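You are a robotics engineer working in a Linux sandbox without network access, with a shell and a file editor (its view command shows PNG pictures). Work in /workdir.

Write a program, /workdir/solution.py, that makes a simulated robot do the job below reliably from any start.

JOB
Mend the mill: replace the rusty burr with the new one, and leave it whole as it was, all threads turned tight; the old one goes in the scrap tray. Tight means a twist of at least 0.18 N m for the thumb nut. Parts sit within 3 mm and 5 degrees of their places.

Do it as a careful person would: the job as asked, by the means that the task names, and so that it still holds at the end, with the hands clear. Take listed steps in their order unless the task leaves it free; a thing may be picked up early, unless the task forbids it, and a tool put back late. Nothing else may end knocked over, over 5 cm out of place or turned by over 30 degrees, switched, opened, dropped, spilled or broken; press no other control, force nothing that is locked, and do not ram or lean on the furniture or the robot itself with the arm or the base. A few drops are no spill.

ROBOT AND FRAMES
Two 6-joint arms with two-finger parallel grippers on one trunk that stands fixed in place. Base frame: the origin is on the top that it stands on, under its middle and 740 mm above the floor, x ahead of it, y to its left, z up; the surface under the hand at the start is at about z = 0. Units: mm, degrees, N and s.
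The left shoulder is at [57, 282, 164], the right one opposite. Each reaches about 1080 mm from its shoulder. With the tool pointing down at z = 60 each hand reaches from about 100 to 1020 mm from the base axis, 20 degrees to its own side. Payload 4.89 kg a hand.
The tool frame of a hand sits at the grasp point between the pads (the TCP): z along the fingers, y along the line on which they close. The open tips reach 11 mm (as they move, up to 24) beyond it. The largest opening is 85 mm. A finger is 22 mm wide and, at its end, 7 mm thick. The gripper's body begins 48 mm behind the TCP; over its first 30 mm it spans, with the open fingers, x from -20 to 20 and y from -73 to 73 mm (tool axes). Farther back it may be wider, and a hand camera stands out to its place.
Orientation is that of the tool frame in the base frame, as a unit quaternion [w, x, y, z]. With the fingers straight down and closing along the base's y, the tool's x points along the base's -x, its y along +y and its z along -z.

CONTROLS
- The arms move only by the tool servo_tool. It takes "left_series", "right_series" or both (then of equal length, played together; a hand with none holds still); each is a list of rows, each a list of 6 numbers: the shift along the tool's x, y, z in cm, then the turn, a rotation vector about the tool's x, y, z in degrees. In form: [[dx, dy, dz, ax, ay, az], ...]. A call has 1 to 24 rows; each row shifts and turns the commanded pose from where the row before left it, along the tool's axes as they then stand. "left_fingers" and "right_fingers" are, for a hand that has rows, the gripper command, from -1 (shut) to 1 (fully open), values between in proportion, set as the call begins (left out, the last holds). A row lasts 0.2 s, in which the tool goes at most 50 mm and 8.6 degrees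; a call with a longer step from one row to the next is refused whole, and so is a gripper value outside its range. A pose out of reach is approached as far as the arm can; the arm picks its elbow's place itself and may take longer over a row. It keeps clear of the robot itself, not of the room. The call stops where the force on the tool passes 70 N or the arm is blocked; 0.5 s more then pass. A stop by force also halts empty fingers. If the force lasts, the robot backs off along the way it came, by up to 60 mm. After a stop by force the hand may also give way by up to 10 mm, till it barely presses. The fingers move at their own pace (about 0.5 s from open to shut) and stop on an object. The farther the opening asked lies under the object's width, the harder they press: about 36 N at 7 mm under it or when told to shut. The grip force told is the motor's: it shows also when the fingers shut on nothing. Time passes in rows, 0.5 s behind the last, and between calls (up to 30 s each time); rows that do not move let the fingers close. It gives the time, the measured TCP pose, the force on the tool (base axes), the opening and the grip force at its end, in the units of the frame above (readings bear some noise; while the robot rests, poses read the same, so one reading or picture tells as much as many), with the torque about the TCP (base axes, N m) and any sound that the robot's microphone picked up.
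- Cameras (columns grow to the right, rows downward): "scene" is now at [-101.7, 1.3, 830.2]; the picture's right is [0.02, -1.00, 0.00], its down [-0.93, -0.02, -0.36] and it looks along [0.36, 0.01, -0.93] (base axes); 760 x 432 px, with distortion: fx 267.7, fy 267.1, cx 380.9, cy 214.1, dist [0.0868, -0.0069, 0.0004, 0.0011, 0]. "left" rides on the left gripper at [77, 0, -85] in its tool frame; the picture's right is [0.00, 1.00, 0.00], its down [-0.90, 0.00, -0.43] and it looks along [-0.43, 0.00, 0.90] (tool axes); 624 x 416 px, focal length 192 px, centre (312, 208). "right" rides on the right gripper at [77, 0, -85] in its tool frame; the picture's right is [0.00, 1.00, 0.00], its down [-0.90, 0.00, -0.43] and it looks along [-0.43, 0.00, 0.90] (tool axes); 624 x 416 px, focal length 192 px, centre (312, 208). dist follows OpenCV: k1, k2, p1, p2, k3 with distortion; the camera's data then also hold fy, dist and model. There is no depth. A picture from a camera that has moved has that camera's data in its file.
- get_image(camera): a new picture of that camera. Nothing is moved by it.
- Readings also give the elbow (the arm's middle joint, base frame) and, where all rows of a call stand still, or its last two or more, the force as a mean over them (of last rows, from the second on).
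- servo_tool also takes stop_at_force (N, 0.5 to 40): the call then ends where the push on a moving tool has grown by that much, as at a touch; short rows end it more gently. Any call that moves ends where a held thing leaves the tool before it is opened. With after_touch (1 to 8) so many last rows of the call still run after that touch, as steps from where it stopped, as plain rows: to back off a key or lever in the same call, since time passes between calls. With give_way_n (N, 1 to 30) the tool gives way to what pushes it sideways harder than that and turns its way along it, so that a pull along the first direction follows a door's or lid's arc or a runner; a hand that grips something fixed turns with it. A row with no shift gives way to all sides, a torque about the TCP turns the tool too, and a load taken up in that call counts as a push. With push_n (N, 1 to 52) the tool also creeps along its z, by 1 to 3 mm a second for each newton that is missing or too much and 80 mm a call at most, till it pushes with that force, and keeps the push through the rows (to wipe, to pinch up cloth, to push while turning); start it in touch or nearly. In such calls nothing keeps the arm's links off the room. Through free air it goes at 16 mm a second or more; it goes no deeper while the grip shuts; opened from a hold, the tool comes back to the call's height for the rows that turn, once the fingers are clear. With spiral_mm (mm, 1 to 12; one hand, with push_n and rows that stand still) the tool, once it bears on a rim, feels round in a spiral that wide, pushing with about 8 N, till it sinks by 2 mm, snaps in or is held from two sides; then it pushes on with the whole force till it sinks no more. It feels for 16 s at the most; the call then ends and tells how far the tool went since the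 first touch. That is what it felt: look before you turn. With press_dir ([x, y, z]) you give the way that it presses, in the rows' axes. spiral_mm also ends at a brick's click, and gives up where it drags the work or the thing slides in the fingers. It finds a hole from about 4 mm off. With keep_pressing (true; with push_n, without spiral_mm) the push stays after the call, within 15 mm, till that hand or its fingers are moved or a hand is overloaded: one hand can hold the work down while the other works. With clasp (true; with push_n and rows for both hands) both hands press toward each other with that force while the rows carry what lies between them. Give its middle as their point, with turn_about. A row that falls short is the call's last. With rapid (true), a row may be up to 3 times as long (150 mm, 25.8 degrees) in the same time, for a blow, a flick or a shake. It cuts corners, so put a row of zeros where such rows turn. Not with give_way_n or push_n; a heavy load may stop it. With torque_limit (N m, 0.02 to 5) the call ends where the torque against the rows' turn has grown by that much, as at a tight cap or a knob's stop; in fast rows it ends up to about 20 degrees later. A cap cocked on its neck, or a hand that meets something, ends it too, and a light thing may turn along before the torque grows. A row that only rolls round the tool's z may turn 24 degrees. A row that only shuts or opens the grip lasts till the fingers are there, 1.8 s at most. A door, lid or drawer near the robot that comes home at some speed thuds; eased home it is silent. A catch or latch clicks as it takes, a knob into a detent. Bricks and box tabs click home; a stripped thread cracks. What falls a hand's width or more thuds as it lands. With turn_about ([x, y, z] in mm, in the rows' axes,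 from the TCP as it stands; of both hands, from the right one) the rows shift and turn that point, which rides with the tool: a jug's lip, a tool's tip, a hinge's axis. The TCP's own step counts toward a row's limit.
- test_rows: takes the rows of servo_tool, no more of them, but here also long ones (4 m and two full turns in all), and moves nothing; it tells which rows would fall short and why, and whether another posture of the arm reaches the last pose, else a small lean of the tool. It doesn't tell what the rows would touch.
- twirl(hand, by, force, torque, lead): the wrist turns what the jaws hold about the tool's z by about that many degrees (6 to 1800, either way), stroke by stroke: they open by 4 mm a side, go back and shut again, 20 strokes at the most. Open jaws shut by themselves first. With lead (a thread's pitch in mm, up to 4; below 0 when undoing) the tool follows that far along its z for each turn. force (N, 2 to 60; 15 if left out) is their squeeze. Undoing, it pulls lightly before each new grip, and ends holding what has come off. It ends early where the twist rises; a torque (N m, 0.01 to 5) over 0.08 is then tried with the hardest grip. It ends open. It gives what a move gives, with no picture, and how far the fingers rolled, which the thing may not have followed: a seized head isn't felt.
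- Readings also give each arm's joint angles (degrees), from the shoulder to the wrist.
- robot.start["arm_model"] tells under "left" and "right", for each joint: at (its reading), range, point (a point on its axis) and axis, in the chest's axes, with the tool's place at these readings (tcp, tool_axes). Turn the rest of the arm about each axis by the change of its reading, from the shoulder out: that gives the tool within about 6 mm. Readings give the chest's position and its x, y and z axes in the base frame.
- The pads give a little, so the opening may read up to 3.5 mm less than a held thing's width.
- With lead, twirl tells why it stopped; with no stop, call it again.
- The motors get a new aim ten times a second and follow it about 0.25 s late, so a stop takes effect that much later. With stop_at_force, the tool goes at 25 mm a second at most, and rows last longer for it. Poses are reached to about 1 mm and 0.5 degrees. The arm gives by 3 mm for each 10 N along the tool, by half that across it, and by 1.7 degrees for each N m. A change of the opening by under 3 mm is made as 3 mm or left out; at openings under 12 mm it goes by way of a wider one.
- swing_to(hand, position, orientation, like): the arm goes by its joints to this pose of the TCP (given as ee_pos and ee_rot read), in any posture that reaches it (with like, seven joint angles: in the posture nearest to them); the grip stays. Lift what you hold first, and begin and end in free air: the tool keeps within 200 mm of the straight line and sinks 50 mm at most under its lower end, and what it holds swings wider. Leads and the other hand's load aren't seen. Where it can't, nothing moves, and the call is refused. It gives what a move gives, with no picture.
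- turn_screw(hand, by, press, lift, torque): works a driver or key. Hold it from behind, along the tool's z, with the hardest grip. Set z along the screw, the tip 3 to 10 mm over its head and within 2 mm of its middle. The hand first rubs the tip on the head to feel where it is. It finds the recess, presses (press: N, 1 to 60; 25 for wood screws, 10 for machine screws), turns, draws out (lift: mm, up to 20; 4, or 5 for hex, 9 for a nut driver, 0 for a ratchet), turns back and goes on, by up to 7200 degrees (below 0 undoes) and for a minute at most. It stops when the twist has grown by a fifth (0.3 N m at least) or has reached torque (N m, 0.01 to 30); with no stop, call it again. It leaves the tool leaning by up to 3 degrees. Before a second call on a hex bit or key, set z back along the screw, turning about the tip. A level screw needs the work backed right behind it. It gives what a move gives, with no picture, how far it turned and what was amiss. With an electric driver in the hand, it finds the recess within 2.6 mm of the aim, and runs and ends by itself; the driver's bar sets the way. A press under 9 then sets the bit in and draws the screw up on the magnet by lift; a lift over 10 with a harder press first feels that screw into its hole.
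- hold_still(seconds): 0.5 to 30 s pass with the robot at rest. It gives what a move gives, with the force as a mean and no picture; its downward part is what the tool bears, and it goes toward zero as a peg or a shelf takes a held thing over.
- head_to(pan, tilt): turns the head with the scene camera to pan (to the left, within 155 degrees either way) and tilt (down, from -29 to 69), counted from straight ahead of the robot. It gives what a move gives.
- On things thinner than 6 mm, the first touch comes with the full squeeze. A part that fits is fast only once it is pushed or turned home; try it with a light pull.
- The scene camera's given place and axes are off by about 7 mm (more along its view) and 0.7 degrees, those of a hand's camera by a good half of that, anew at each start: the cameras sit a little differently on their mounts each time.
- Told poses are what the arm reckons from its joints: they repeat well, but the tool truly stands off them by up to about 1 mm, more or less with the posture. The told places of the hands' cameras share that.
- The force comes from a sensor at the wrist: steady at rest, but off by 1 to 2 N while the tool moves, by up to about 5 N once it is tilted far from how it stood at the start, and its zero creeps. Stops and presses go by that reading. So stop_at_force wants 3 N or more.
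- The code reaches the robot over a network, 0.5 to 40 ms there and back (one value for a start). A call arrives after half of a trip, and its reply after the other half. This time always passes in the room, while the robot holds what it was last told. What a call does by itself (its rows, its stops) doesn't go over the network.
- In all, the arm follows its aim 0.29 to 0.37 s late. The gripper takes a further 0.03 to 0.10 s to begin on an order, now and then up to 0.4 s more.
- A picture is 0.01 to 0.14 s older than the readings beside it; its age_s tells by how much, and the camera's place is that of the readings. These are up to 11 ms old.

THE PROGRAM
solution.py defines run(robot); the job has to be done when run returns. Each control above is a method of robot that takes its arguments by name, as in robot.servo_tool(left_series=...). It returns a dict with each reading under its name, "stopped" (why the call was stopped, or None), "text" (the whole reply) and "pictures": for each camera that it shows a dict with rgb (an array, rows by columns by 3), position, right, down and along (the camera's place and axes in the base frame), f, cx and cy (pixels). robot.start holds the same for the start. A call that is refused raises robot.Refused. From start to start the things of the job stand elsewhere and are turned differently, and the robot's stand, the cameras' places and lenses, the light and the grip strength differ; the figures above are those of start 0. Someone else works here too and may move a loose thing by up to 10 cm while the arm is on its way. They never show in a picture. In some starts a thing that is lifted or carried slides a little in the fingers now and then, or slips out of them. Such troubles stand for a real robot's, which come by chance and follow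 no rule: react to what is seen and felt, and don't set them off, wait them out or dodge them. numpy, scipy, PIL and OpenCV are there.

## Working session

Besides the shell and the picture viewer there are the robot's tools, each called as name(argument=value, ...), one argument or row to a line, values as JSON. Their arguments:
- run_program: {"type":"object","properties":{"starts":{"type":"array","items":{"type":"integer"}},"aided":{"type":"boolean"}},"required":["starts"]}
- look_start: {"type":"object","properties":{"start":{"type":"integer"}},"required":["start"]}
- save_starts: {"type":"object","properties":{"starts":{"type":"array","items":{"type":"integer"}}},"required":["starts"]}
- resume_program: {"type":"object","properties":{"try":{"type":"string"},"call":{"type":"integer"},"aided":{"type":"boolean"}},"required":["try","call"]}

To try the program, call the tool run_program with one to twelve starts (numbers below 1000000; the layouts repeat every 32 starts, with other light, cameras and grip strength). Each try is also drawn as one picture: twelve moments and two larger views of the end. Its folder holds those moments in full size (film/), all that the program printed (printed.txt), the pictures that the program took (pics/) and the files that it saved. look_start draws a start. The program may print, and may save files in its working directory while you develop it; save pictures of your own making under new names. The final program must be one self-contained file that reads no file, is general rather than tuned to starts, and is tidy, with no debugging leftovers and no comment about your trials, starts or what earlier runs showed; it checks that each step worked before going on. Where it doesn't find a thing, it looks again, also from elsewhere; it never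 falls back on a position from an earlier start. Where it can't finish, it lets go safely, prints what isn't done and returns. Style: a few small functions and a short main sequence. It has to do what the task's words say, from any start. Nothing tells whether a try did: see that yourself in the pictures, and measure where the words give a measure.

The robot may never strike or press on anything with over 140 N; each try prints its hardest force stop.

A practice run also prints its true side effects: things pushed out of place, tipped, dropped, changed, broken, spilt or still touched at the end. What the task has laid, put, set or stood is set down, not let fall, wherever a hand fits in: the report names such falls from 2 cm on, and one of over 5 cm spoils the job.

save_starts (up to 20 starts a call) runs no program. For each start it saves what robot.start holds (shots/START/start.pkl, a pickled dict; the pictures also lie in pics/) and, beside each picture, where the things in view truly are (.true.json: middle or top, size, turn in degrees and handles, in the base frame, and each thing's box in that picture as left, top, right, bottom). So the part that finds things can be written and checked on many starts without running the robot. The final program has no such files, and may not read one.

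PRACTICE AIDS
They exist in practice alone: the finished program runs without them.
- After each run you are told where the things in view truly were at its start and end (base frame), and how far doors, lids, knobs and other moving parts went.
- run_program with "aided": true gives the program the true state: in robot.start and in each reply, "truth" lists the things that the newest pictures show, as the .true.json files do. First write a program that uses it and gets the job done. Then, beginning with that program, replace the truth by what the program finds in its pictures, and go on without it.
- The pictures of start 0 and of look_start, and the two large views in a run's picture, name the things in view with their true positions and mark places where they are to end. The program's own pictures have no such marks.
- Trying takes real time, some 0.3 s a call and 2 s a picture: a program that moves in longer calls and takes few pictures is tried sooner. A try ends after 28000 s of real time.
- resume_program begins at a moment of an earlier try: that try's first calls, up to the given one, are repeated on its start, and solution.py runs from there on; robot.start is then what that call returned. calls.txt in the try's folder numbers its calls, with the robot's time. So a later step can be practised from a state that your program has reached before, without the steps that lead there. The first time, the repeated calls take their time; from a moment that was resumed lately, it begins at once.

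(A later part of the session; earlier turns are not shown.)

View /workdir/pics/n1.png

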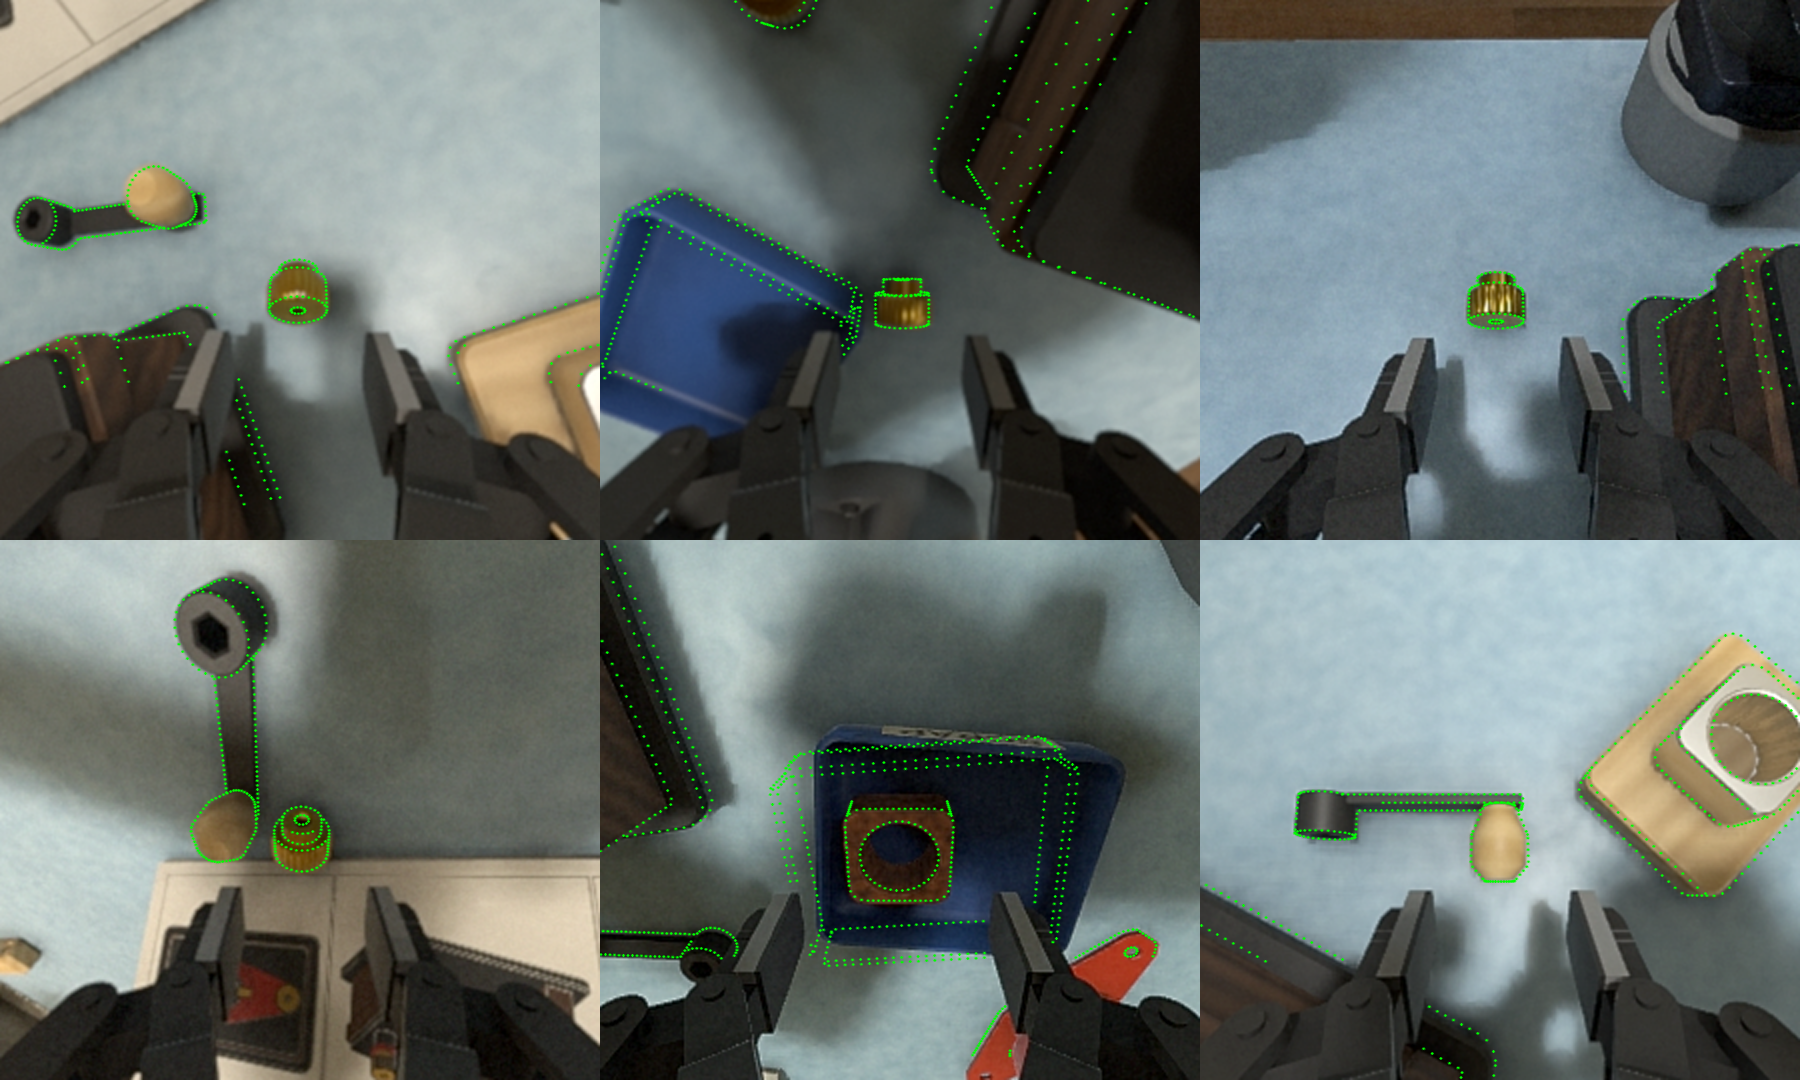

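```bash
cd /workdir && cat src/1_geometry.py src/2_vision.py src/3_hand.py
```

```text
"""Mend the mill: take it apart, swap the rusty burr for the new one, and put it together again.

The right hand does the work and finds everything with its camera, by matching models of the parts.
Poses are 4 x 4 matrices in the base frame; lengths are in mm and angles in degrees.
"""
import cv2
import numpy as np
from numpy.linalg import inv, norm
from scipy import ndimage
from scipy.spatial.transform import Rotation


# ---------------------------------------------------------------- geometry

def frame(position=(0, 0, 0), yaw=0.0, rotation=None):
    pose = np.eye(4)
    pose[:3, :3] = Rotation.from_euler("z", yaw, degrees=True).as_matrix() if rotation is None else rotation
    pose[:3, 3] = position
    return pose


def turn(x=0.0, y=0.0, z=0.0):
    return frame(rotation=Rotation.from_rotvec([x, y, z], degrees=True).as_matrix())


def lifted(pose, height):
    return frame((0, 0, height)) @ pose


def apply(pose, points):
    return points @ pose[:3, :3].T + pose[:3, 3]


def unit(vectors):
    return vectors / np.maximum(norm(vectors, axis=-1, keepdims=True), 1e-9)


def heading(pose):
    """The turn of a pose about the vertical, from -120 to 240 as the wrist has it."""
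    return (np.degrees(np.arctan2(-pose[0, 1], pose[1, 1])) + 120) % 360 - 120


def tilt(pose):
    return np.degrees(np.arccos(np.clip(pose[2, 2], -1, 1)))


def offset(start, end):
    """The shift and the rotation vector that lead from one pose to another."""
    rotation = Rotation.from_matrix(end[:3, :3] @ start[:3, :3].T)
    return np.r_[end[:3, 3] - start[:3, 3], rotation.as_rotvec(degrees=True)]


def nudged(pose, step):
    return frame(pose[:3, 3] + step[:3], rotation=(turn(*step[3:]) @ pose)[:3, :3])


def at_height(pose, height):
    return lifted(pose, height - pose[2, 3])


def spun(pose, angle):
    return nudged(pose, (0, 0, 0, 0, 0, angle))


def downward(position, yaw):
    """The tool pointing straight down, with its camera on the side away from yaw."""
    return frame(position, yaw) @ turn(y=180)


def between(start, goal, step, angle=8.4):
    """Evenly spaced poses from one to another, by a turn about the vertical that the wrist can make."""
    swing = heading(goal) - heading(start)
    change = offset(start, spun(goal, -swing))
    count = int(max(norm(change[:3]) / step, (abs(swing) + norm(change[3:])) / angle)) + 1
    return np.array([spun(nudged(start, change * share), swing * share) for share in np.linspace(0, 1, count + 1)])


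# ---------------------------------------------------------------- shapes

def circle(radius, corners=32):
    angle = np.arange(corners) * 2 * np.pi / corners
    return radius * np.c_[np.cos(angle), np.sin(angle)]


def box(half_x, half_y):
    return np.array([[1.0, 1], [-1, 1], [-1, -1], [1, -1]]) * [half_x, half_y]


def rounded(half_x, half_y, radius):
    arcs = circle(radius, 12)[np.add.outer([0, 3, 6, 9], range(4)).ravel() % 12]
    return np.repeat(box(half_x - radius, half_y - radius), 4, axis=0) + arcs


def solid(outline, heights, colour="iron", scales=1.0, at=(0, 0)):
    """A convex body, given as rings of one outline at rising heights."""
    scales = np.broadcast_to(scales, len(heights))
    return np.array([np.c_[outline * s + at, np.full(len(outline), z)] for z, s in zip(heights, scales)]), colour


def hole(outline, height, facing=1, at=(0, 0)):
    """The rim of a hole in a level face."""
    return np.c_[outline + at, np.full(len(outline), height)], [0, 0, 40 * facing]


# Bounds on log(red / green), log(green / blue) and log brightness, each counted from the table's.
COLOURS = {
    "table": ((-0.1, -0.1, -1.2), (0.11, 0.17, 0.6)),
    "iron": ((0, -0.05, -4), (0.5, 0.5, -0.85)),
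    "steel": ((0.11, 0.02, -1.3), (0.38, 0.45, 1)),
    "brass": ((0.1, 0.68, -3), (0.75, 4, 1)),
    "wood": ((0.22, 0.3, -1.1), (0.45, 0.63, 1)),
    "rust": ((0.52, 0.28, -2), (0.92, 0.8, 1)),
    "red": ((0.55, -0.1, -3), (4, 0.8, 1)),
    "blue": ((-0.7, -1, -3), (0.06, -0.18, 1)),
}


class Shape:
    """Convex solids and hole rims, sampled along their edges."""

    def __init__(self, solids, holes=(), spacing=2.5):
        edges, self.hulls = [], []
        for rings, colour in solids:
            ahead = np.roll(rings, -1, axis=1)
            sides = unit(np.cross(ahead[:-1] - rings[:-1], rings[1:] - rings[:-1]))
            up = np.tile([0.0, 0, 1], (1, rings.shape[1], 1))
            faces = np.concatenate([-up, sides, up]) * np.r_[40, np.diff(rings[:, 0, 2]), 40][:, None, None]
            level = np.concatenate([rings, ahead, faces[:-1], faces[1:]], 2)
            rising = np.concatenate([rings[:-1], rings[1:], 20 * sides, 20 * np.roll(sides, 1, axis=1)], 2)
            rows = np.concatenate([level, rising]).reshape(-1, 12)
            edges.append(np.c_[rows, np.tile([*rings.mean((0, 1)), list(COLOURS).index(colour)], (len(rows), 1))])
            normals = np.vstack([sides.reshape(-1, 3), [[0, 0, -1], [0, 0, 1]]])
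            self.hulls.append((normals, (rings.reshape(-1, 3) @ normals.T).max(0)))
        for ring, facing in holes:
            edges.append(np.c_[ring, np.roll(ring, -1, axis=0), np.tile([*facing, 0, 0, 0, 0, 0, 0, -1], (len(ring), 1))])
        edges = np.vstack(edges)
        counts = np.maximum(1, np.round(norm(edges[:, 3:6] - edges[:, :3], axis=1) / spacing)).astype(int)
        share = np.concatenate([(np.arange(n) + 0.5) / n for n in counts])[:, None]
        start, end, self.left, self.right, core, colour = np.hsplit(np.repeat(edges, counts, axis=0), [3, 6, 9, 12, 15])
        self.points, self.tangents = start + share * (end - start), unit(end - start)
        self.inner, self.colour = 0.75 * self.points + 0.25 * core, colour[:, 0].astype(int)
        self.sharp = (unit(self.left) * unit(self.right)).sum(1) < 0.5
        self.middle = (self.points.min(0) + self.points.max(0)) / 2
        self.radius = norm(self.points - self.middle, axis=1).max()
        self.sparse = self.points[np.unique(self.points // 10, axis=0, return_index=True)[1]]

    def distance(self, points):
        """How far points lie outside the shape, at least."""
        distance = norm(points - self.middle, axis=-1) - self.radius
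        near = distance < 80
        distance[near] = np.min([(points[near] @ normals.T - offsets).max(-1) for normals, offsets in self.hulls], axis=0)
        return distance

    def lowest(self, pose):
        return (self.points @ pose[2, :3]).min() + pose[2, 3]

    def hides(self, eye, points, margin):
        """Which points cannot be seen from the eye."""
        near = norm(np.cross(unit(points - eye), self.middle - eye), axis=1) < self.radius + 2
        hidden, rays = np.zeros(len(points), bool), points[near] - eye
        for normals, offsets in self.hulls:
            rate = rays @ normals.T + 1e-9
            meet = (offsets + margin - normals @ eye) / rate
            hidden[near] |= np.where(rate < 0, meet, 0).max(1, initial=0) < np.where(rate > 0, meet, 1).min(1, initial=1)
        return hidden

    def seen_edges(self, eye):
        """The samples on the silhouette, and on creases between faces that both show wide enough."""
        sight = (eye - self.points) / ((eye - self.points) ** 2).sum(1, keepdims=True)
        left, right = (self.left * sight).sum(1), (self.right * sight).sum(1)
        index = np.flatnonzero(((left > 0) != (right > 0)) | (self.sharp & (np.minimum(left, right) > 0.02)))
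        return index[~self.hides(eye, self.points[index], -0.2)]


def burr_shape(colour):
    return Shape([solid(rounded(23, 23, 7.1), (0, 22), colour)], [hole(circle(17.4, 40), 22), hole(circle(14), 0, -1)])


def finger_reach(opening):
    """How far the finger tips lie beyond the TCP."""
    return np.sqrt(57.15 ** 2 - (opening / 2 - 4.93) ** 2) - 32.5


def gripper_shape(opening):
    tip, solids = finger_reach(opening), [solid(box(20, 73), (-120, -48))]
    for side in (1, -1):
        solids.append(solid(box(11.2, 4), (tip - 40, tip), at=(0, side * (opening / 2 + 4))))
        solids.append(solid(box(15, 24), (-60, tip - 38), at=(0, side * (opening / 2 + 23))))
    return Shape(solids, spacing=6)


HALF_FLANGE = np.array([[14.9, -28.3], [72, -12.3], [78, -7.3], [78, 7.3], [72, 12.3], [14.9, 28.3]])
BODY = Shape([solid(rounded(95, 60, 11), (0, 9.4)), solid(box(82, 47.7), (9.4, 61.5)),
              solid(rounded(85.5, 50.6, 4), (61.5, 77.7)), solid(rounded(83.4, 49, 6.9), (77.7, 84))]
             + [solid(circle(9, 12), (84, 100), at=(x, 0)) for x in (66, -66)]
             + [solid(circle(3, 8), (100, 115), "steel", at=(x, 0)) for x in (66, -66)], spacing=4)
SHAFT = Shape([solid(circle(6.1, 16), (100, 150.7), "steel"), solid(circle(5.3, 6), (150.7, 162), "steel")], spacing=1.2)
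HOPPER = Shape([solid(np.vstack([HALF_FLANGE, -HALF_FLANGE]), (0, 3), "red"),
                solid(circle(1, 48), (3, 23.3, 42), "red", (21.8, 30.15, 30.15))],
               [hole(circle(26.4, 48), 42)] + [hole(circle(3.5, 12), z, facing, (x, 0))
                                               for x in (66, -66) for z, facing in ((3, 1), (0, -1))])
NUT = Shape([solid(circle(8.5, 24), (0, 6.3), "brass"), solid(circle(12.1), (6.3, 20), "brass")],
            [hole(circle(3.1, 12), 20), hole(circle(3.1, 12), 0, -1)], spacing=2)
CRANK = Shape([solid(circle(12), (0, 16.3)), solid(box(42.5, 6.9), (0, 3.7), at=(42.5, 0)),
               solid(circle(1), (3.7, 16.3, 29.2, 36), "wood", (6.9, 12.1, 12.3, 6.4), (75.2, 0))])
BLOCK = Shape([solid(rounded(49.4, 37.2, 7.2), (0, 20), "wood")], spacing=4)
TRAY = Shape([solid(rounded(59.6, 49.6, 9.3), (0, 4), "blue")]
             + [solid(box(52, 1.5), (4, 28), "blue", at=(0, y)) for y in (48.1, -48.1)]
             + [solid(box(1.5, 42), (4, 28), "blue", at=(x, 0)) for x in (58.1, -58.1)], spacing=4)
POST_AND_IDLE_ARM = Shape([solid(circle(42, 12), (0, 500)), solid(circle(75, 12), (0, 235), at=(60, 420)),
                           solid(box(70, 100), (95, 235), at=(20, 320))], spacing=20)


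# ---------------------------------------------------------------- pictures

# Expected errors of a pose (x, y, z and turns about them) when it is fitted to pictures.
FLAT = (5, 5, 0.02, 0.005, 0.005, 5)
FREE = (5, 5, 5, 5, 5, 5)
HELD = (0.2, 0.2, 3, 1, 1, 4)
DIRECTIONS = 12


def chroma(rgb):
    logs = np.log(cv2.GaussianBlur(rgb, (0, 0), 0.6) + 8)
    return np.dstack([logs[..., 0] - logs[..., 1], logs[..., 1] - logs[..., 2], logs.max(2)])


def salience(slope, level):
    """How surely a change of colour at this brightness is an edge, from 0 to 1."""
    return slope ** 2 / (slope ** 2 + (0.1 * (level + 60)) ** 2)


class Lens:
    """What is learnt about the hand camera: the error of its mount, and the table's colour in it."""

    def __init__(self, picture):
        colours = chroma(picture["rgb"].astype(np.float32))[20:220, 150:470].reshape(-1, 3)
        lit = (colours[:, 2] > np.median(colours[:, 2])) & (colours[:, 0] < np.percentile(colours[:, 0], 60))
        self.table, self.correction = np.median(colours[lit], axis=0), np.eye(4)


class View:
    """A picture of the hand camera, with maps of its colours and edge directions."""

    def __init__(self, picture, lens, tool, opening):
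        self.lens, self.tool, self.gripper = lens, tool, gripper_shape(opening)
        self.rgb = picture["rgb"].astype(np.float32)
        self.focus, self.centre = picture["f"], np.array([picture["cx"], picture["cy"]]) - 0.5
        self.size = np.array(self.rgb.shape[1::-1])
        axes = Rotation.from_matrix(np.array([picture["right"], picture["down"], picture["along"]]).T)
        self.told = frame(picture["position"], rotation=axes.as_matrix())
        colours = chroma(self.rgb) - lens.table
        inside = [np.minimum(colours - low, high - colours) * [12, 12, 4] + 0.5 for low, high in COLOURS.values()]
        self.colours = np.clip(np.min(inside, axis=3), 0, 1).astype(np.float16)
        soft = cv2.GaussianBlur(self.rgb, (0, 0), 0.6)
        dx, dy = cv2.Sobel(soft, -1, 1, 0, scale=0.2), cv2.Sobel(soft, -1, 0, 1, scale=0.2)
        slope = np.hypot(norm(dx, axis=2), norm(dy, axis=2))
        double = np.arctan2(2 * (dx * dy).sum(2), (dx * dx - dy * dy).sum(2))
        strength = salience(slope, norm(soft, axis=2)) * (slope >= 0.6 * cv2.dilate(slope, np.ones((3, 3))))
        maps = [strength * (0.5 + 0.5 * np.cos(double - 2 * np.pi * k / DIRECTIONS)) ** 6 for k in range(DIRECTIONS)]
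        self.edges = np.array([cv2.GaussianBlur(cv2.dilate(m, np.ones((2, 2))), (0, 0), 0.8) for m in maps], np.float16)

    def camera(self):
        return self.told @ self.lens.correction

    def project(self, points):
        local = apply(inv(self.camera()).astype(points.dtype), points)
        return local[..., :2] * (self.focus / np.maximum(local[..., 2:], 1.0)) + self.centre.astype(points.dtype)

    def sample(self, maps, layer, points):
        pixels = (self.project(points) + 0.5).astype(np.int32)
        column, row = np.clip(pixels[..., 0], 0, self.size[0] - 1), np.clip(pixels[..., 1], 0, self.size[1] - 1)
        return maps.ravel().take((layer * self.size[1] + row) * self.size[0] + column).astype(np.float32)

    def colour(self, name, points):
        return self.sample(self.colours, list(COLOURS).index(name), points)

    def clear(self, points, others=()):
        """Which points lie in the picture, hidden neither by the gripper nor by other things."""
        pixels, eye = self.project(points), self.camera()[:3, 3]
        clear = ((pixels > 3) & (pixels < self.size - 4)).all(1)
        nearer = points + 2 * unit(eye - points)
        for shape, pose in [(self.gripper, self.tool), *others]:
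            back = inv(pose)
            clear[clear] = ~shape.hides(apply(back, eye), apply(back, nearer[clear]), 0.7)
        return clear

    def ground(self, points):
        """Where the lines of sight through points meet the table."""
        eye = self.camera()[:3, 3]
        return eye + (points - eye) * eye[2] / np.maximum(eye[2] - points[:, 2:], 1)

    def outline(self, shape, pose, others=(), most=1000):
        """The edge samples that should show: their numbers, places, pixels and normals in the picture."""
        index = shape.seen_edges(apply(inv(pose), self.camera()[:3, 3]))
        index = index[::len(index) // most + 1]
        index = index[self.clear(apply(pose, shape.points[index]), others)]
        points = apply(pose, shape.points[index])
        pixels = self.project(points)
        along = self.project(points + shape.tangents[index] @ pose[:3, :3].T) - pixels
        return index, points, pixels, unit(along)[:, ::-1] * [1, -1]

    def edge_offsets(self, pixels, normals, reach):
        """How far along each normal the nearest clear edge lies, and how clear it is."""
        steps = np.arange(-reach - 1.5, reach + 1.6, 0.5)
        profile = 0
        for shift in (-0.8, 0, 0.8):
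            at = (pixels + shift * normals[:, ::-1] * [1, -1])[:, None] + steps[:, None] * normals[:, None]
            profile = profile + cv2.remap(self.rgb, at.astype(np.float32), None, cv2.INTER_CUBIC) / 3
        slope = norm(profile[:, 3:] - profile[:, :-3], axis=2)
        level = norm(profile[:, 3:] + profile[:, :-3], axis=2)[:, 1:-1] / 2
        before, peak, after = slope[:, :-2], slope[:, 1:-1], slope[:, 2:]
        place = steps[2:-3] + 0.25 + np.clip(0.25 * (after - before) / np.maximum(2 * peak - before - after, 1e-6), -1, 1)
        strength = np.where((peak >= before) & (peak > after), salience(peak, level), 0)
        best = np.arange(len(pixels)), (strength * np.exp(-0.5 * (place / reach) ** 2)).argmax(1)
        return place[best], strength[best]

    def equations(self, shape, pose, others, reach):
        """Weighted edge offsets, and how they depend on a step of the thing and on one of the camera."""
        index, points, pixels, normals = self.outline(shape, pose, others)
        if not len(index):
            return np.zeros((0, 13))
        offsets, strength = self.edge_offsets(pixels, normals, reach)
        rates = np.stack([((self.project(points + step) - pixels) * normals).sum(1) / 0.01 for step in np.eye(3) * 0.01], 1)
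        camera = self.camera()
        turning = [np.radians(np.cross(points - origin[:3, 3], rates)) for origin in (pose, camera)]
        rows = np.c_[rates, turning[0], -rates @ camera[:3, :3], -turning[1] @ camera[:3, :3], offsets]
        return rows * (np.sqrt(strength) / (1 + (offsets / (0.35 * reach)) ** 2))[:, None]


def fit(shape, pose, views, others=(), errors=FLAT, reaches=(3, 3, 2, 2, 1.5, 1.5, 1.5)):
    """Refines a pose so that the shape's edges lie on those of the pictures."""
    prior, stiffness = pose, 1 / np.square(errors)
    for reach in reaches:
        rows = np.vstack([view.equations(shape, pose, others, reach) for view in views])
        rates = rows[:, :6]
        wanted = rates.T @ rows[:, 12] + stiffness * offset(pose, prior)
        pose = nudged(pose, np.linalg.solve(rates.T @ rates + np.diag(stiffness), wanted))
    return pose


def match(shape, pose, views, others=()):
    """How well edges and colours bear out a pose, from 0 to 1."""
    edges, colours = [np.zeros(4)], [np.zeros(1)]
    for view in views:
        index, _, pixels, normals = view.outline(shape, pose, others)
        if len(index):
            offsets, strength = view.edge_offsets(pixels, normals, 1.5)
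            edges.append(strength * np.exp(-0.5 * (offsets / 0.6) ** 2))
            index = index[shape.colour[index] >= 0]
            colours.append(view.sample(view.colours, shape.colour[index], apply(pose, shape.inner[index])))
    return np.concatenate(edges).mean() * min(1.0, 0.3 + np.concatenate(colours).mean())


def sweep(shape, poses, views, others, reach, step, rises=0):
    """Shifts each pose over a grid, and gives the best shift of each, the likeliest first. Coarse grids go by colour alone."""
    line = np.arange(-(reach // step), reach // step + 1) * step
    shifts = np.stack(np.meshgrid(line, line, rises), -1).reshape(-1, 1, 3).astype(np.float32)
    found = []
    for pose in poses:
        edges, colours = [np.zeros((len(shifts), 4))], [np.zeros((len(shifts), 1))]
        for view in views:
            index, points, _, normals = view.outline(shape, pose, others, 90)
            if step <= 3:
                direction = np.round(np.arctan2(normals[:, 1], normals[:, 0]) / np.pi * DIRECTIONS).astype(int) % DIRECTIONS
                edges.append(view.sample(view.edges, direction, points.astype(np.float32) + shifts))
            index = index[shape.colour[index] >= 0][::3 if step <= 3 else 1]
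            inner = apply(pose, shape.inner[index]).astype(np.float32)
            colours.append(view.sample(view.colours, shape.colour[index], inner + shifts))
        scores = np.hstack(colours).mean(1)
        if step <= 3:
            scores = np.hstack(edges).mean(1) * np.minimum(1, 0.3 + scores)
        scores *= shape.lowest(pose) + shifts[:, 0, 2] > -step - 1
        found.append((scores.max(), frame(shifts[scores.argmax(), 0]) @ pose))
    return [pose for _, pose in sorted(found, key=lambda item: -item[0])]


def best_fit(shape, poses, views, others=(), errors=FLAT):
    fitted = [fit(shape, pose, views, others, errors) for pose in poses]
    return max(((match(shape, pose, views, others), pose) for pose in fitted), key=lambda item: item[0])


def calibrate(lens, shapes, views, poses):
    """Finds the error of the camera's mount from views of one assembly, each with its apparent pose."""
    lateral = np.vstack([np.c_[np.eye(2), -view.camera()[:2, :3] @ inv(view.told)[:3, :3] @ view.tool[:3, :2]] for view in views])
    solution = np.linalg.lstsq(lateral, np.concatenate([pose[:2, 3] for pose in poses]), rcond=None)[0]
    lens.correction = frame(inv(views[0].told)[:3, :3] @ views[0].tool[:3, :2] @ solution[2:])
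    yaw = heading(poses[0]) + np.median([offset(poses[0], pose)[5] for pose in poses])
    pose = frame((*solution[:2], 0), yaw)
    stiffness = 1 / np.square([*FLAT, 4, 4, 4, 0.4, 0.4, 0.4])
    for reach in (5, 5, 4, 4, 3, 3, 2, 2, 1.5, 1.5, 1.5):
        placed = [(shape, pose @ seat) for shape, seat in shapes]
        rows = np.vstack([view.equations(*placed[i], placed[:i] + placed[i + 1:], reach) for view in views for i in (0, 1)])
        rates = rows[:, :12]
        wanted = rates.T @ rows[:, 12] - stiffness * np.r_[np.zeros(6), offset(np.eye(4), lens.correction)]
        step = np.linalg.solve(rates.T @ rates + np.diag(stiffness), wanted)
        pose, lens.correction = nudged(pose, step[:6] * [1, 1, 0, 0, 0, 1]), nudged(lens.correction, step[6:])
    return pose


# ---------------------------------------------------------------- the hand

STILL = [[0.0] * 6]
GIVE = np.array([0.012, 0.012, 0.025])  # cm for each N
ARM_BASE, UPPER_ARM, FOREARM = np.array([60.0, -420.0]), 425, 392


class Failure(Exception):
    """The job cannot go on."""


class Mishap(Exception):
    """A step went wrong, and is worth another attempt."""


def rows_along(poses):
    steps = [offset(np.eye(4), inv(before) @ after) for before, after in zip(poses, poses[1:])]
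    return [(step / [10, 10, 10, 1, 1, 1]).tolist() for step in steps]


def roll(angle):
    """Rows that turn the downward tool about the vertical."""
    count = int(abs(angle) / 23.9) + 1
    return [[0, 0, 0, 0, 0, -angle / count]] * count


def rise(height):
    return [[0, 0, -height / 10, 0, 0, 0]]


class Hand:
    """One arm. It keeps track of the commanded pose (aim), from which rows are counted."""

    def __init__(self, robot, side):
        self.robot, self.side, self.reply = robot, side, robot.start
        self.aim, self.load, self.free_force = self.pose(), None, self.read("force")

    def read(self, name):
        return np.array(self.reply[f"{self.side}_{name}"], float)

    def pose(self):
        return frame(self.read("ee_pos"), rotation=Rotation.from_quat(np.roll(self.read("ee_rot"), -1)).as_matrix())

    def play(self, rows, opening=None, **options):
        """Plays rows, and tells whether they were stopped."""
        options[f"{self.side}_series"] = np.array(rows, float).tolist()
        if opening is not None:
            options[f"{self.side}_fingers"] = opening / 42.5 - 1
        start, self.reply = self.aim[:3, 3], self.robot.servo_tool(**options)
        for row in rows:
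            self.aim = self.aim @ frame(10 * np.array(row[:3])) @ turn(*row[3:])
        stopped, way = self.reply["stopped"], unit(self.aim[:3, 3] - start)
        if stopped and "row's line" in stopped:
            self.aim = frame(start + way * (way @ (self.read("ee_pos") - start)), rotation=self.aim[:3, :3])
        elif stopped or "push_n" in options or "out of reach" in self.reply["text"] or not self.is_at(self.aim):
            self.aim = self.pose()
        if self.load and self.read("width") < self.load.width - 5:
            part, self.load = self.load, None
            part.pose = self.pose() @ part.held
            raise Mishap(f"the {part.name} slipped out of the fingers")
        return bool(stopped)

    def is_at(self, pose):
        return np.abs(offset(self.pose(), pose)).max() < 3.5

    def move(self, goal, opening=None, step=40, **options):
        rows = rows_along(between(self.aim, goal, step)) + STILL
        return any(self.play(rows[first:first + 24], opening, **options) for first in range(0, len(rows), 24))

    def arrive(self, goal, opening=None, step=40):
        """Moves through free air, makes good what that misses by, and tells whether the hand is there."""
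        for _ in range(2):
            if np.abs(offset(self.aim, goal)).max() > 0.1 and self.move(goal, opening, step):
                break
        self.free_force = self.read("force")
        return self.is_at(goal)

    def bear(self, push):
        """Shifts the tool a little, until it pushes on what it holds with a force given in its own axes."""
        self.play(STILL * 3)
        for _ in range(4):
            missing = push + (self.read("mean force") - self.free_force) @ self.aim[:3, :3]
            if np.abs(missing).max() < 0.6:
                break
            self.play([[*(missing * GIVE), 0, 0, 0]] + STILL * 3)

    def grip(self, opening):
        self.play(STILL * 2, opening)
        return self.read("width")

    def reaches(self, goal):
        """Whether the arm can go to a pose from above, the last of the way along the fingers."""
        back = goal @ frame((0, 0, -55))
        stops = [self.aim, at_height(self.aim, 220), at_height(back, 220), back, goal]
        rows = sum((rows_along(between(start, end, 200, 30)) for start, end in zip(stops, stops[1:])), [])
        return "every row" in self.robot.test_rows(**{f"{self.side}_series": rows})["text"]


def placed_balls(poses, balls):
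    """Balls (centre and radius) that ride with a pose, for each of many poses."""
    centres = balls[:, :3] @ poses[:, :3, :3].transpose(0, 2, 1) + poses[:, None, :3, 3]
    return np.dstack([centres, np.broadcast_to(balls[:, 3], centres.shape[:2])])


def finger_balls(opening):
    tip, half = finger_reach(opening), opening / 2
    balls = [(x, half + 3.5, tip - depth, 3.5) for x in (-9, 0, 9) for depth in (3.5, 12, 21)]
    balls = np.array(balls + [(0, half + 10, tip - 34, 10), (0, half + 17, tip - 50, 15), (0, half + 11, -62, 20)])
    return np.vstack([balls, balls * [1, -1, 1, 1]])


def hand_balls(tools, opening):
    """The right hand with its camera, wrist and forearm as balls, for each of many tool poses."""
    body = [(0, 0, -72, 22), (0, 0, -115, 40), (0, 0, -160, 42), (0, 0, -200, 45), (45, 0, -115, 20), (77, 0, -95, 26)]
    wrist = tools[:, :3, 3] - 242 * tools[:, :3, 2]
    outward = wrist[:, :2] - ARM_BASE
    plane = np.arctan2(outward[:, 1], outward[:, 0]) - np.arcsin(134 / np.maximum(norm(outward, axis=1), 135))
    across = np.c_[-np.sin(plane), np.cos(plane), 0 * plane]
    housing = wrist + 100 * unit(np.cross(across, tools[:, :3, 2]))
    end = housing - 127 * across
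    inward = np.r_[ARM_BASE, 163] - end
    span = norm(inward, axis=1, keepdims=True)
    bend = np.arccos(np.clip((span ** 2 + FOREARM ** 2 - UPPER_ARM ** 2) / (2 * span * FOREARM), -1, 1))
    forearm = unit(inward) * np.cos(bend) + unit(np.cross(across, inward)) * np.sin(bend)
    joints = np.stack([wrist, housing, housing - 64 * across] + [end + length * forearm for length in (0, 80, 160, 240)], 1)
    joints = np.dstack([joints, np.broadcast_to([52, 52, 52, 52, 44, 44, 44], joints.shape[:2])])
    return np.hstack([placed_balls(tools, np.vstack([finger_balls(opening), body])), joints])
```

```bash
cd /workdir && cat src/4_things.py src/5_bench.py
```

```text
# ---------------------------------------------------------------- things and space

class Thing:
    """Something on the table. Its colour gathers round its waist, and it looks the same after a turn by period."""

    def __init__(self, name, shape, colour, waist, size, period):
        self.name, self.shape, self.colour, self.period = name, shape, colour, period
        self.waist, self.size = np.array(waist, float), size
        self.pose, self.mounted = None, False


class Part(Thing):
    """A loose part of the mill.

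    seat: its pose on the mill; entry: how far above that it begins to engage; force: the push that seats it.
    grip: the TCP's height above its foot, the opening to approach with, and its width in the fingers.
    yaws: the turns of the hand against it with which it can be fitted; flips: those with which it can be tipped over.
    """

    def __init__(self, looks, seat, entry, force, grip, yaws, flips):
        super().__init__(*looks)
        self.seat, self.entry, self.force, self.yaws, self.flips = seat, entry, force, yaws, flips
        self.grip_height, self.opening, self.width = grip
        self.held, self.parked = None, False


def new_burr(name, colour):
    looks = name, burr_shape(colour), colour, (0, 0, 11), 40, 90
    return Part(looks, frame((0, 0, 78)), 12, 6, (37, 64, 46.1), range(0, 360, 90), range(0, 360, 90))


def new_nut(x):
    looks = "thumb nut", NUT, "brass", (0, 0, 13), 22, 0
    return Part(looks, frame((x, 0, 104)), 9, 5, (29, 42, 25.6), range(0, 360, 30), range(0, 360, 15))


def new_hopper():
    looks = "hopper", HOPPER, "red", (0, 0, 32), 50, 180
    return Part(looks, frame((0, 0, 100)), 22, 6, (38.3, 78, 60.1), (0, 180, 25, -25, 155, 205), (90, 270))


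def new_crank():
    looks = "crank", CRANK, "wood", (75.2, 0, 23), 24, 360
    return Part(looks, frame((0, 0, 147.4)), 19, 12, (25.6, 42, 23.2), (0, 25, -25, 50, -50), (90, 270))


CELL = 8
GRID = np.mgrid[0:560:CELL, -440:520:CELL, CELL / 2:290:CELL].transpose(1, 2, 3, 0)


class Space:
    """How far it is to the things that have no model.

    All counts as filled until a picture shows it empty, but tall things, like standing cards, lean away from the robot.
    """

    def __init__(self):
        self.empty, self.field = np.zeros(GRID.shape[:3], bool), None

    def carve(self, views, known):
        for shape, pose in known:
            self.empty[~self.empty] = shape.distance(apply(inv(pose), GRID[~self.empty])) < CELL
        for view in views:
            points = GRID[~self.empty]
            explained = (view.colour("table", points) > 0.5) | ~view.clear(view.ground(points), known)
            self.empty[~self.empty] = explained & view.clear(points, known) & (points[:, 2] < view.camera()[2, 3])
        filled = np.logical_and.accumulate(~self.empty, axis=2)
        footprint = ndimage.binary_opening(filled[..., 0], np.ones((2, 2)))
        depth = CELL * ndimage.maximum_filter1d(footprint.cumsum(0), 9, axis=1)
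        filled &= GRID[..., 2] < (footprint * (15 + 2.9 * depth))[..., None]
        outside, inside = ndimage.distance_transform_edt(~filled), ndimage.distance_transform_edt(filled)
        self.field = CELL * np.where(filled, 0.5 - inside, outside - 0.5)

    def distance(self, points):
        return ndimage.map_coordinates(self.field, np.moveaxis((points - GRID[0, 0, 0]) / CELL, -1, 0), order=1, mode="nearest")


def colour_peaks(thing, views, others, weight, space=None):
    """The places of the grid at which the pictures agree best on the thing's colour, the likeliest first.

    Given the space, a colour counts for less where something else lies behind that may have it.
    """
    points, total, count = GRID[weight > 0], 0, 0.5
    for view in views:
        seen, ground = view.clear(points, others), view.ground(points)
        trust = np.where(view.clear(ground, others) & (space.distance(ground) > 0), 1, 0.35) if space else 1
        total, count = total + seen * trust * view.colour(thing.colour, points), count + seen
    share = np.zeros(weight.shape)
    share[weight > 0] = (total / count) ** 2
    share = weight * ndimage.gaussian_filter(share, thing.size / CELL / 3, mode="constant")
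    peaks = (share == ndimage.maximum_filter(share, 2 * thing.size // CELL + 1)) & (share > 0.02 * share.max())
    return list(GRID[peaks][np.argsort(-share[peaks])])


def fit_standing(thing, place, views, others):
    """The best pose of a thing that stands upright with its foot near a place."""
    poses = [frame(place, yaw) for yaw in range(0, thing.period, 6)]
    return best_fit(thing.shape, sweep(thing.shape, poses, views, others, 36, 3)[:4], views, others)


def on_table(part, pose):
    return lifted(pose, -part.shape.lowest(pose))


def overflow(part, pose, views):
    """How much of a part's colour shows just outside its outline."""
    beyond, shares = 1.5 * part.shape.points - 0.5 * part.shape.inner, []
    for view in views:
        eye = apply(inv(pose), view.camera()[:3, 3])
        shares.append(view.colour(part.colour, apply(pose, beyond[~part.shape.hides(eye, 2 * beyond - eye, 1)])))
    return np.concatenate(shares).mean()


def fit_lying(part, place, views, others):
    """The best pose of a part that lies any way up near a place, on the table or on top of something."""
    shape, starts = part.shape, []
    for side in range(0, 360 if part.period == 360 else 181, 30):
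        yaws = range(0, 360 if side % 180 else max(part.period, 1), 10 if part.period else 15)
        poses = [frame(place, yaw) @ turn(x=side) @ frame(-part.waist) for yaw in yaws]
        rough = sweep(shape, poses, views, others, 1.1 * part.size, part.size / 12 + 2, range(-28, 37, 4))
        rough += sweep(shape, [on_table(part, pose) for pose in poses], views, others, 1.1 * part.size, 2)[:6]
        starts += sweep(shape, rough, views, others, 6, 1.5, (-6, -4, -2, 0, 2, 4))[:3]
    for _ in range(2):
        fitted = [fit(shape, start, views, others, FREE) for start in starts]
        pose = max(fitted, key=lambda pose: match(shape, pose, views, others) * (1 - overflow(part, pose, views)))
        starts = [pose] + [nudged(pose, step) for step in np.vstack([np.eye(6), -np.eye(6)]) * [2, 2, 3, 6, 6, 4]]
    if abs(tilt(pose) - 90) > 82:
        pose = frame(apply(pose, shape.middle), heading(pose)) @ turn(y=180 * (tilt(pose) > 90)) @ frame(-shape.middle)
    return best_fit(shape, [on_table(part, pose) if shape.lowest(pose) < 3 else pose], views, others)


# ---------------------------------------------------------------- seeing and moving about

SURE = 0.3
STATIONS = [downward((240, 60, 340), 0), downward((330, -170, 300), 0), downward((220, 200, 300), 180),
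            downward((240, -100, 340), 120), downward((200, 160, 340), 60)]


class Bench:
    """The right hand, and all that is known of the things on the table."""

    def __init__(self, robot):
        self.robot, self.hand = robot, Hand(robot, "right")
        self.lens, self.space = None, Space()
        self.mill = Thing("mill", BODY, "iron", (0, 0, 60), 90, 180)
        self.shaft = Thing("shaft", SHAFT, "steel", (0, 0, 156), 10, 60)
        self.tray = Thing("scrap tray", TRAY, "blue", (0, 0, 12), 80, 180)
        self.block = Thing("block", BLOCK, "wood", (0, 0, 20), 60, 180)
        self.crank, self.hopper, self.nuts = new_crank(), new_hopper(), [new_nut(66), new_nut(-66)]
        self.rusty, self.new = new_burr("rusty burr", "rust"), new_burr("new burr", "steel")
        self.things = [self.mill, self.shaft, self.tray, self.block, self.crank, self.hopper, *self.nuts, self.rusty, self.new]

    def others(self, *skipped):
        known = [thing for thing in self.things if thing.pose is not None and thing not in skipped]
        return [(POST_AND_IDLE_ARM, np.eye(4))] + [(thing.shape, thing.pose) for thing in known]

    def look(self):
        picture = self.robot.get_image(camera="right")["pictures"]["right"]
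        self.lens, self.hand.aim = self.lens or Lens(picture), self.hand.pose()
        if self.hand.load:
            self.hand.load.pose = self.hand.pose() @ self.hand.load.held
        return View(picture, self.lens, self.hand.pose(), float(self.hand.read("width")))

    def crowding(self, balls, margin, *skipped):
        """For each set of balls, by how much they come nearer than the margin to the table and the things on it."""
        centres, radii = balls[..., :3], balls[..., 3]
        gaps = np.min([shape.distance(apply(inv(pose), centres)) for shape, pose in self.others(*skipped)], axis=0)
        cramped = np.maximum(margin + radii - gaps, 0) + 0.3 * np.maximum(margin + radii - self.space.distance(centres), 0)
        return cramped.sum(-1) + 20 * np.maximum(0.5 + radii - centres[..., 2], 0).sum(-1)

    def is_vacant(self, point):
        known = [shape.distance(apply(inv(pose), point[None])) for shape, pose in self.others(self.shaft)]
        return min(known) > 0 and self.space.distance(point[None]) > -14

    def moving_balls(self, tools, opening):
        """The hand and its load as balls."""
        balls, part = hand_balls(tools, opening), self.hand.load
        if part:
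            points = apply(part.held, part.shape.sparse)
            balls = np.hstack([balls, placed_balls(tools, np.c_[points, np.full(len(points), -0.6)])])
        return balls

    def clear_level(self, tools, lowest):
        """The lowest height at which the hand and its load pass freely through these poses."""
        levels, costs = lowest + np.arange(0, max(300 - lowest, 1), 10), []
        for level in levels:
            balls = self.moving_balls(np.array([at_height(tool, level) for tool in tools]), self.hand.read("width"))
            low = np.maximum(14 + balls[..., 3] - balls[..., 2], 0).sum()
            costs.append(self.crowding(balls, 14, self.hand.load).sum() + low)
            if costs[-1] < 1:
                break
        return levels[np.argmin(costs + 0.2 * levels[:len(costs)])]

    def travel(self, goal, opening=None):
        """Goes up, across and down to a pose, and tells whether the hand got there."""
        start = self.hand.aim
        level = self.clear_level(between(start, goal, 12), max(start[2, 3], goal[2, 3]))
        for height in (level, max(level, 240)):
            if height > self.hand.aim[2, 3] + 2:
                self.hand.arrive(at_height(self.hand.aim, height))
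            if self.hand.arrive(at_height(goal, height), opening):
                return self.hand.arrive(goal, opening, 25)
        return False

    def look_around(self, place, height):
        """Pictures of a place from three sides."""
        centre = np.clip(place[:2], (125, -330), (410, 420))
        centre = ARM_BASE + unit(centre - ARM_BASE) * max(norm(centre - ARM_BASE), 300)
        views = []
        for yaw in (-50, 65, 180) if heading(self.hand.aim) < 65 else (180, 65, -50):
            station = downward((*centre, 0), yaw)
            self.travel(at_height(station, self.clear_level([station], height)))
            views.append(self.look())
        return views

    def note(self, thing, pose):
        """Takes a new pose of a thing. What is mounted on the mill goes with it."""
        if thing is self.mill:
            for rider in self.things:
                if rider.mounted:
                    rider.pose = pose @ inv(thing.pose) @ rider.pose
        thing.pose = pose

    def track(self, thing, views, reach=10):
        """Measures a thing near where it is expected, and tells whether it is there."""
        others = self.others(thing)
        turned = [spun(thing.pose, angle) for angle in (range(-9, 10, 3) if thing.period else [0])]
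        starts = [thing.pose] + sweep(thing.shape, turned, views, others, reach, 1)[:2]
        score, pose = best_fit(thing.shape, starts, views, others)
        if score > SURE:
            self.note(thing, pose)
        return score > SURE

    def find_stack(self, stack, views):
        """Finds things that stand squarely on each other at known heights, by the colour of the first."""
        (first, height), others = stack[0], self.others()
        layer = GRID[..., 2] // CELL == (height + first.waist[2]) // CELL
        for extra in [None, *STATIONS[2:]]:
            if extra is not None:
                self.hand.move(at_height(self.hand.aim, 340))
                self.hand.move(extra)
                views = [*views[:2], self.look()]
            best = 0, []
            for place in colour_peaks(first, views, others, layer)[:4]:
                pose = fit_standing(first, (*place[:2], height), views, others)[1]
                placed = [(thing.shape, at_height(pose, z)) for thing, z in stack]
                fits = [best_fit(shape, [start], views, others + placed[:i] + placed[i + 1:])
                        for i, (shape, start) in enumerate(placed)]
                best = max(best, (np.mean([score for score, _ in fits]), fits), key=lambda item: item[0])
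            if best[0] > 0.24:
                for (thing, _), (_, pose) in zip(stack, best[1]):
                    thing.pose = pose
                return
        raise Failure(f"the {stack[-1][0].name} was not found")

    def find_moved(self, thing):
        """Looks for the mill or the tray round the place where it stood."""
        last = thing.pose
        others = self.others(thing, *(rider for rider in self.things if rider.mounted))
        for height in (240, 300):
            views = self.look_around(last[:3, 3], height)
            places = last[:3, 3] + np.mgrid[-72:73:72, -72:73:72, 0:1].reshape(3, -1).T
            score, pose = max((fit_standing(thing, place, views, others) for place in places), key=lambda item: item[0])
            if score > SURE:
                return self.note(thing, nearest_alike(pose, last, thing.period))
        raise Failure(f"the {thing.name} was not found")

    def likelihood(self, part, place):
        """For each cell of the grid, how likely a part that was lost at a place has come to rest there."""
        gap = np.min([GRID[..., 2]] + [shape.distance(apply(inv(pose), GRID)) for shape, pose in self.others(part)[1:]], axis=0)
        possible = (gap > 2) & (gap < 50) & (self.space.distance(GRID) > -16)
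        return possible * (0.1 + 1 / (1 + (norm(GRID[..., :2] - place[:2], axis=-1) / 70) ** 2))

    def sightings(self, part, last):
        """Goes to the likely places of a lost part one by one, and gives the best fit at each."""
        others, weight, tried = self.others(part), self.likelihood(part, apply(last, part.waist)), []
        for station in [last, *STATIONS[:3]]:
            views = self.look_around(station[:3, 3], 220)
            places = colour_peaks(part, views, others, weight, self.space)[:3]
            if best_fit(part.shape, [last], views, others, FREE)[0] > SURE:
                places.insert(0, apply(last, part.waist))
            for place in places:
                if all(norm(place - other) > 12 for other in tried):
                    tried.append(place)
                    close = self.look_around(place, place[2] + 80)
                    near = colour_peaks(part, close, others, weight * (norm(GRID - place, axis=-1) < 30), self.space)
                    yield fit_lying(part, [*near, place][0], close, others)

    def find_loose(self, part):
        """Looks for a part that fell or was moved, first round the place where it was last known."""
        last, best, found = part.pose, SURE, None
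        part.pose, part.mounted, part.parked = None, False, False
        self.travel(at_height(self.hand.aim, max(self.hand.aim[2, 3], 200)))
        self.hand.grip(85)
        for score, pose in self.sightings(part, last):
            if score > best and self.is_vacant(apply(pose, part.waist)):
                best, found = score, pose
            if best > 0.42:
                break
        if found is None:
            raise Failure(f"the {part.name} was not found")
        part.pose = nearest_alike(found, last, part.period)


def nearest_alike(pose, wanted, period):
    """Of the poses in which a thing looks the same, the one that is turned least from the wanted."""
    alike = [pose @ turn(z=angle) for angle in range(0, 360, period or 5)]
    return max(alike, key=lambda other: (other[:3, :3] * wanted[:3, :3]).sum())
```

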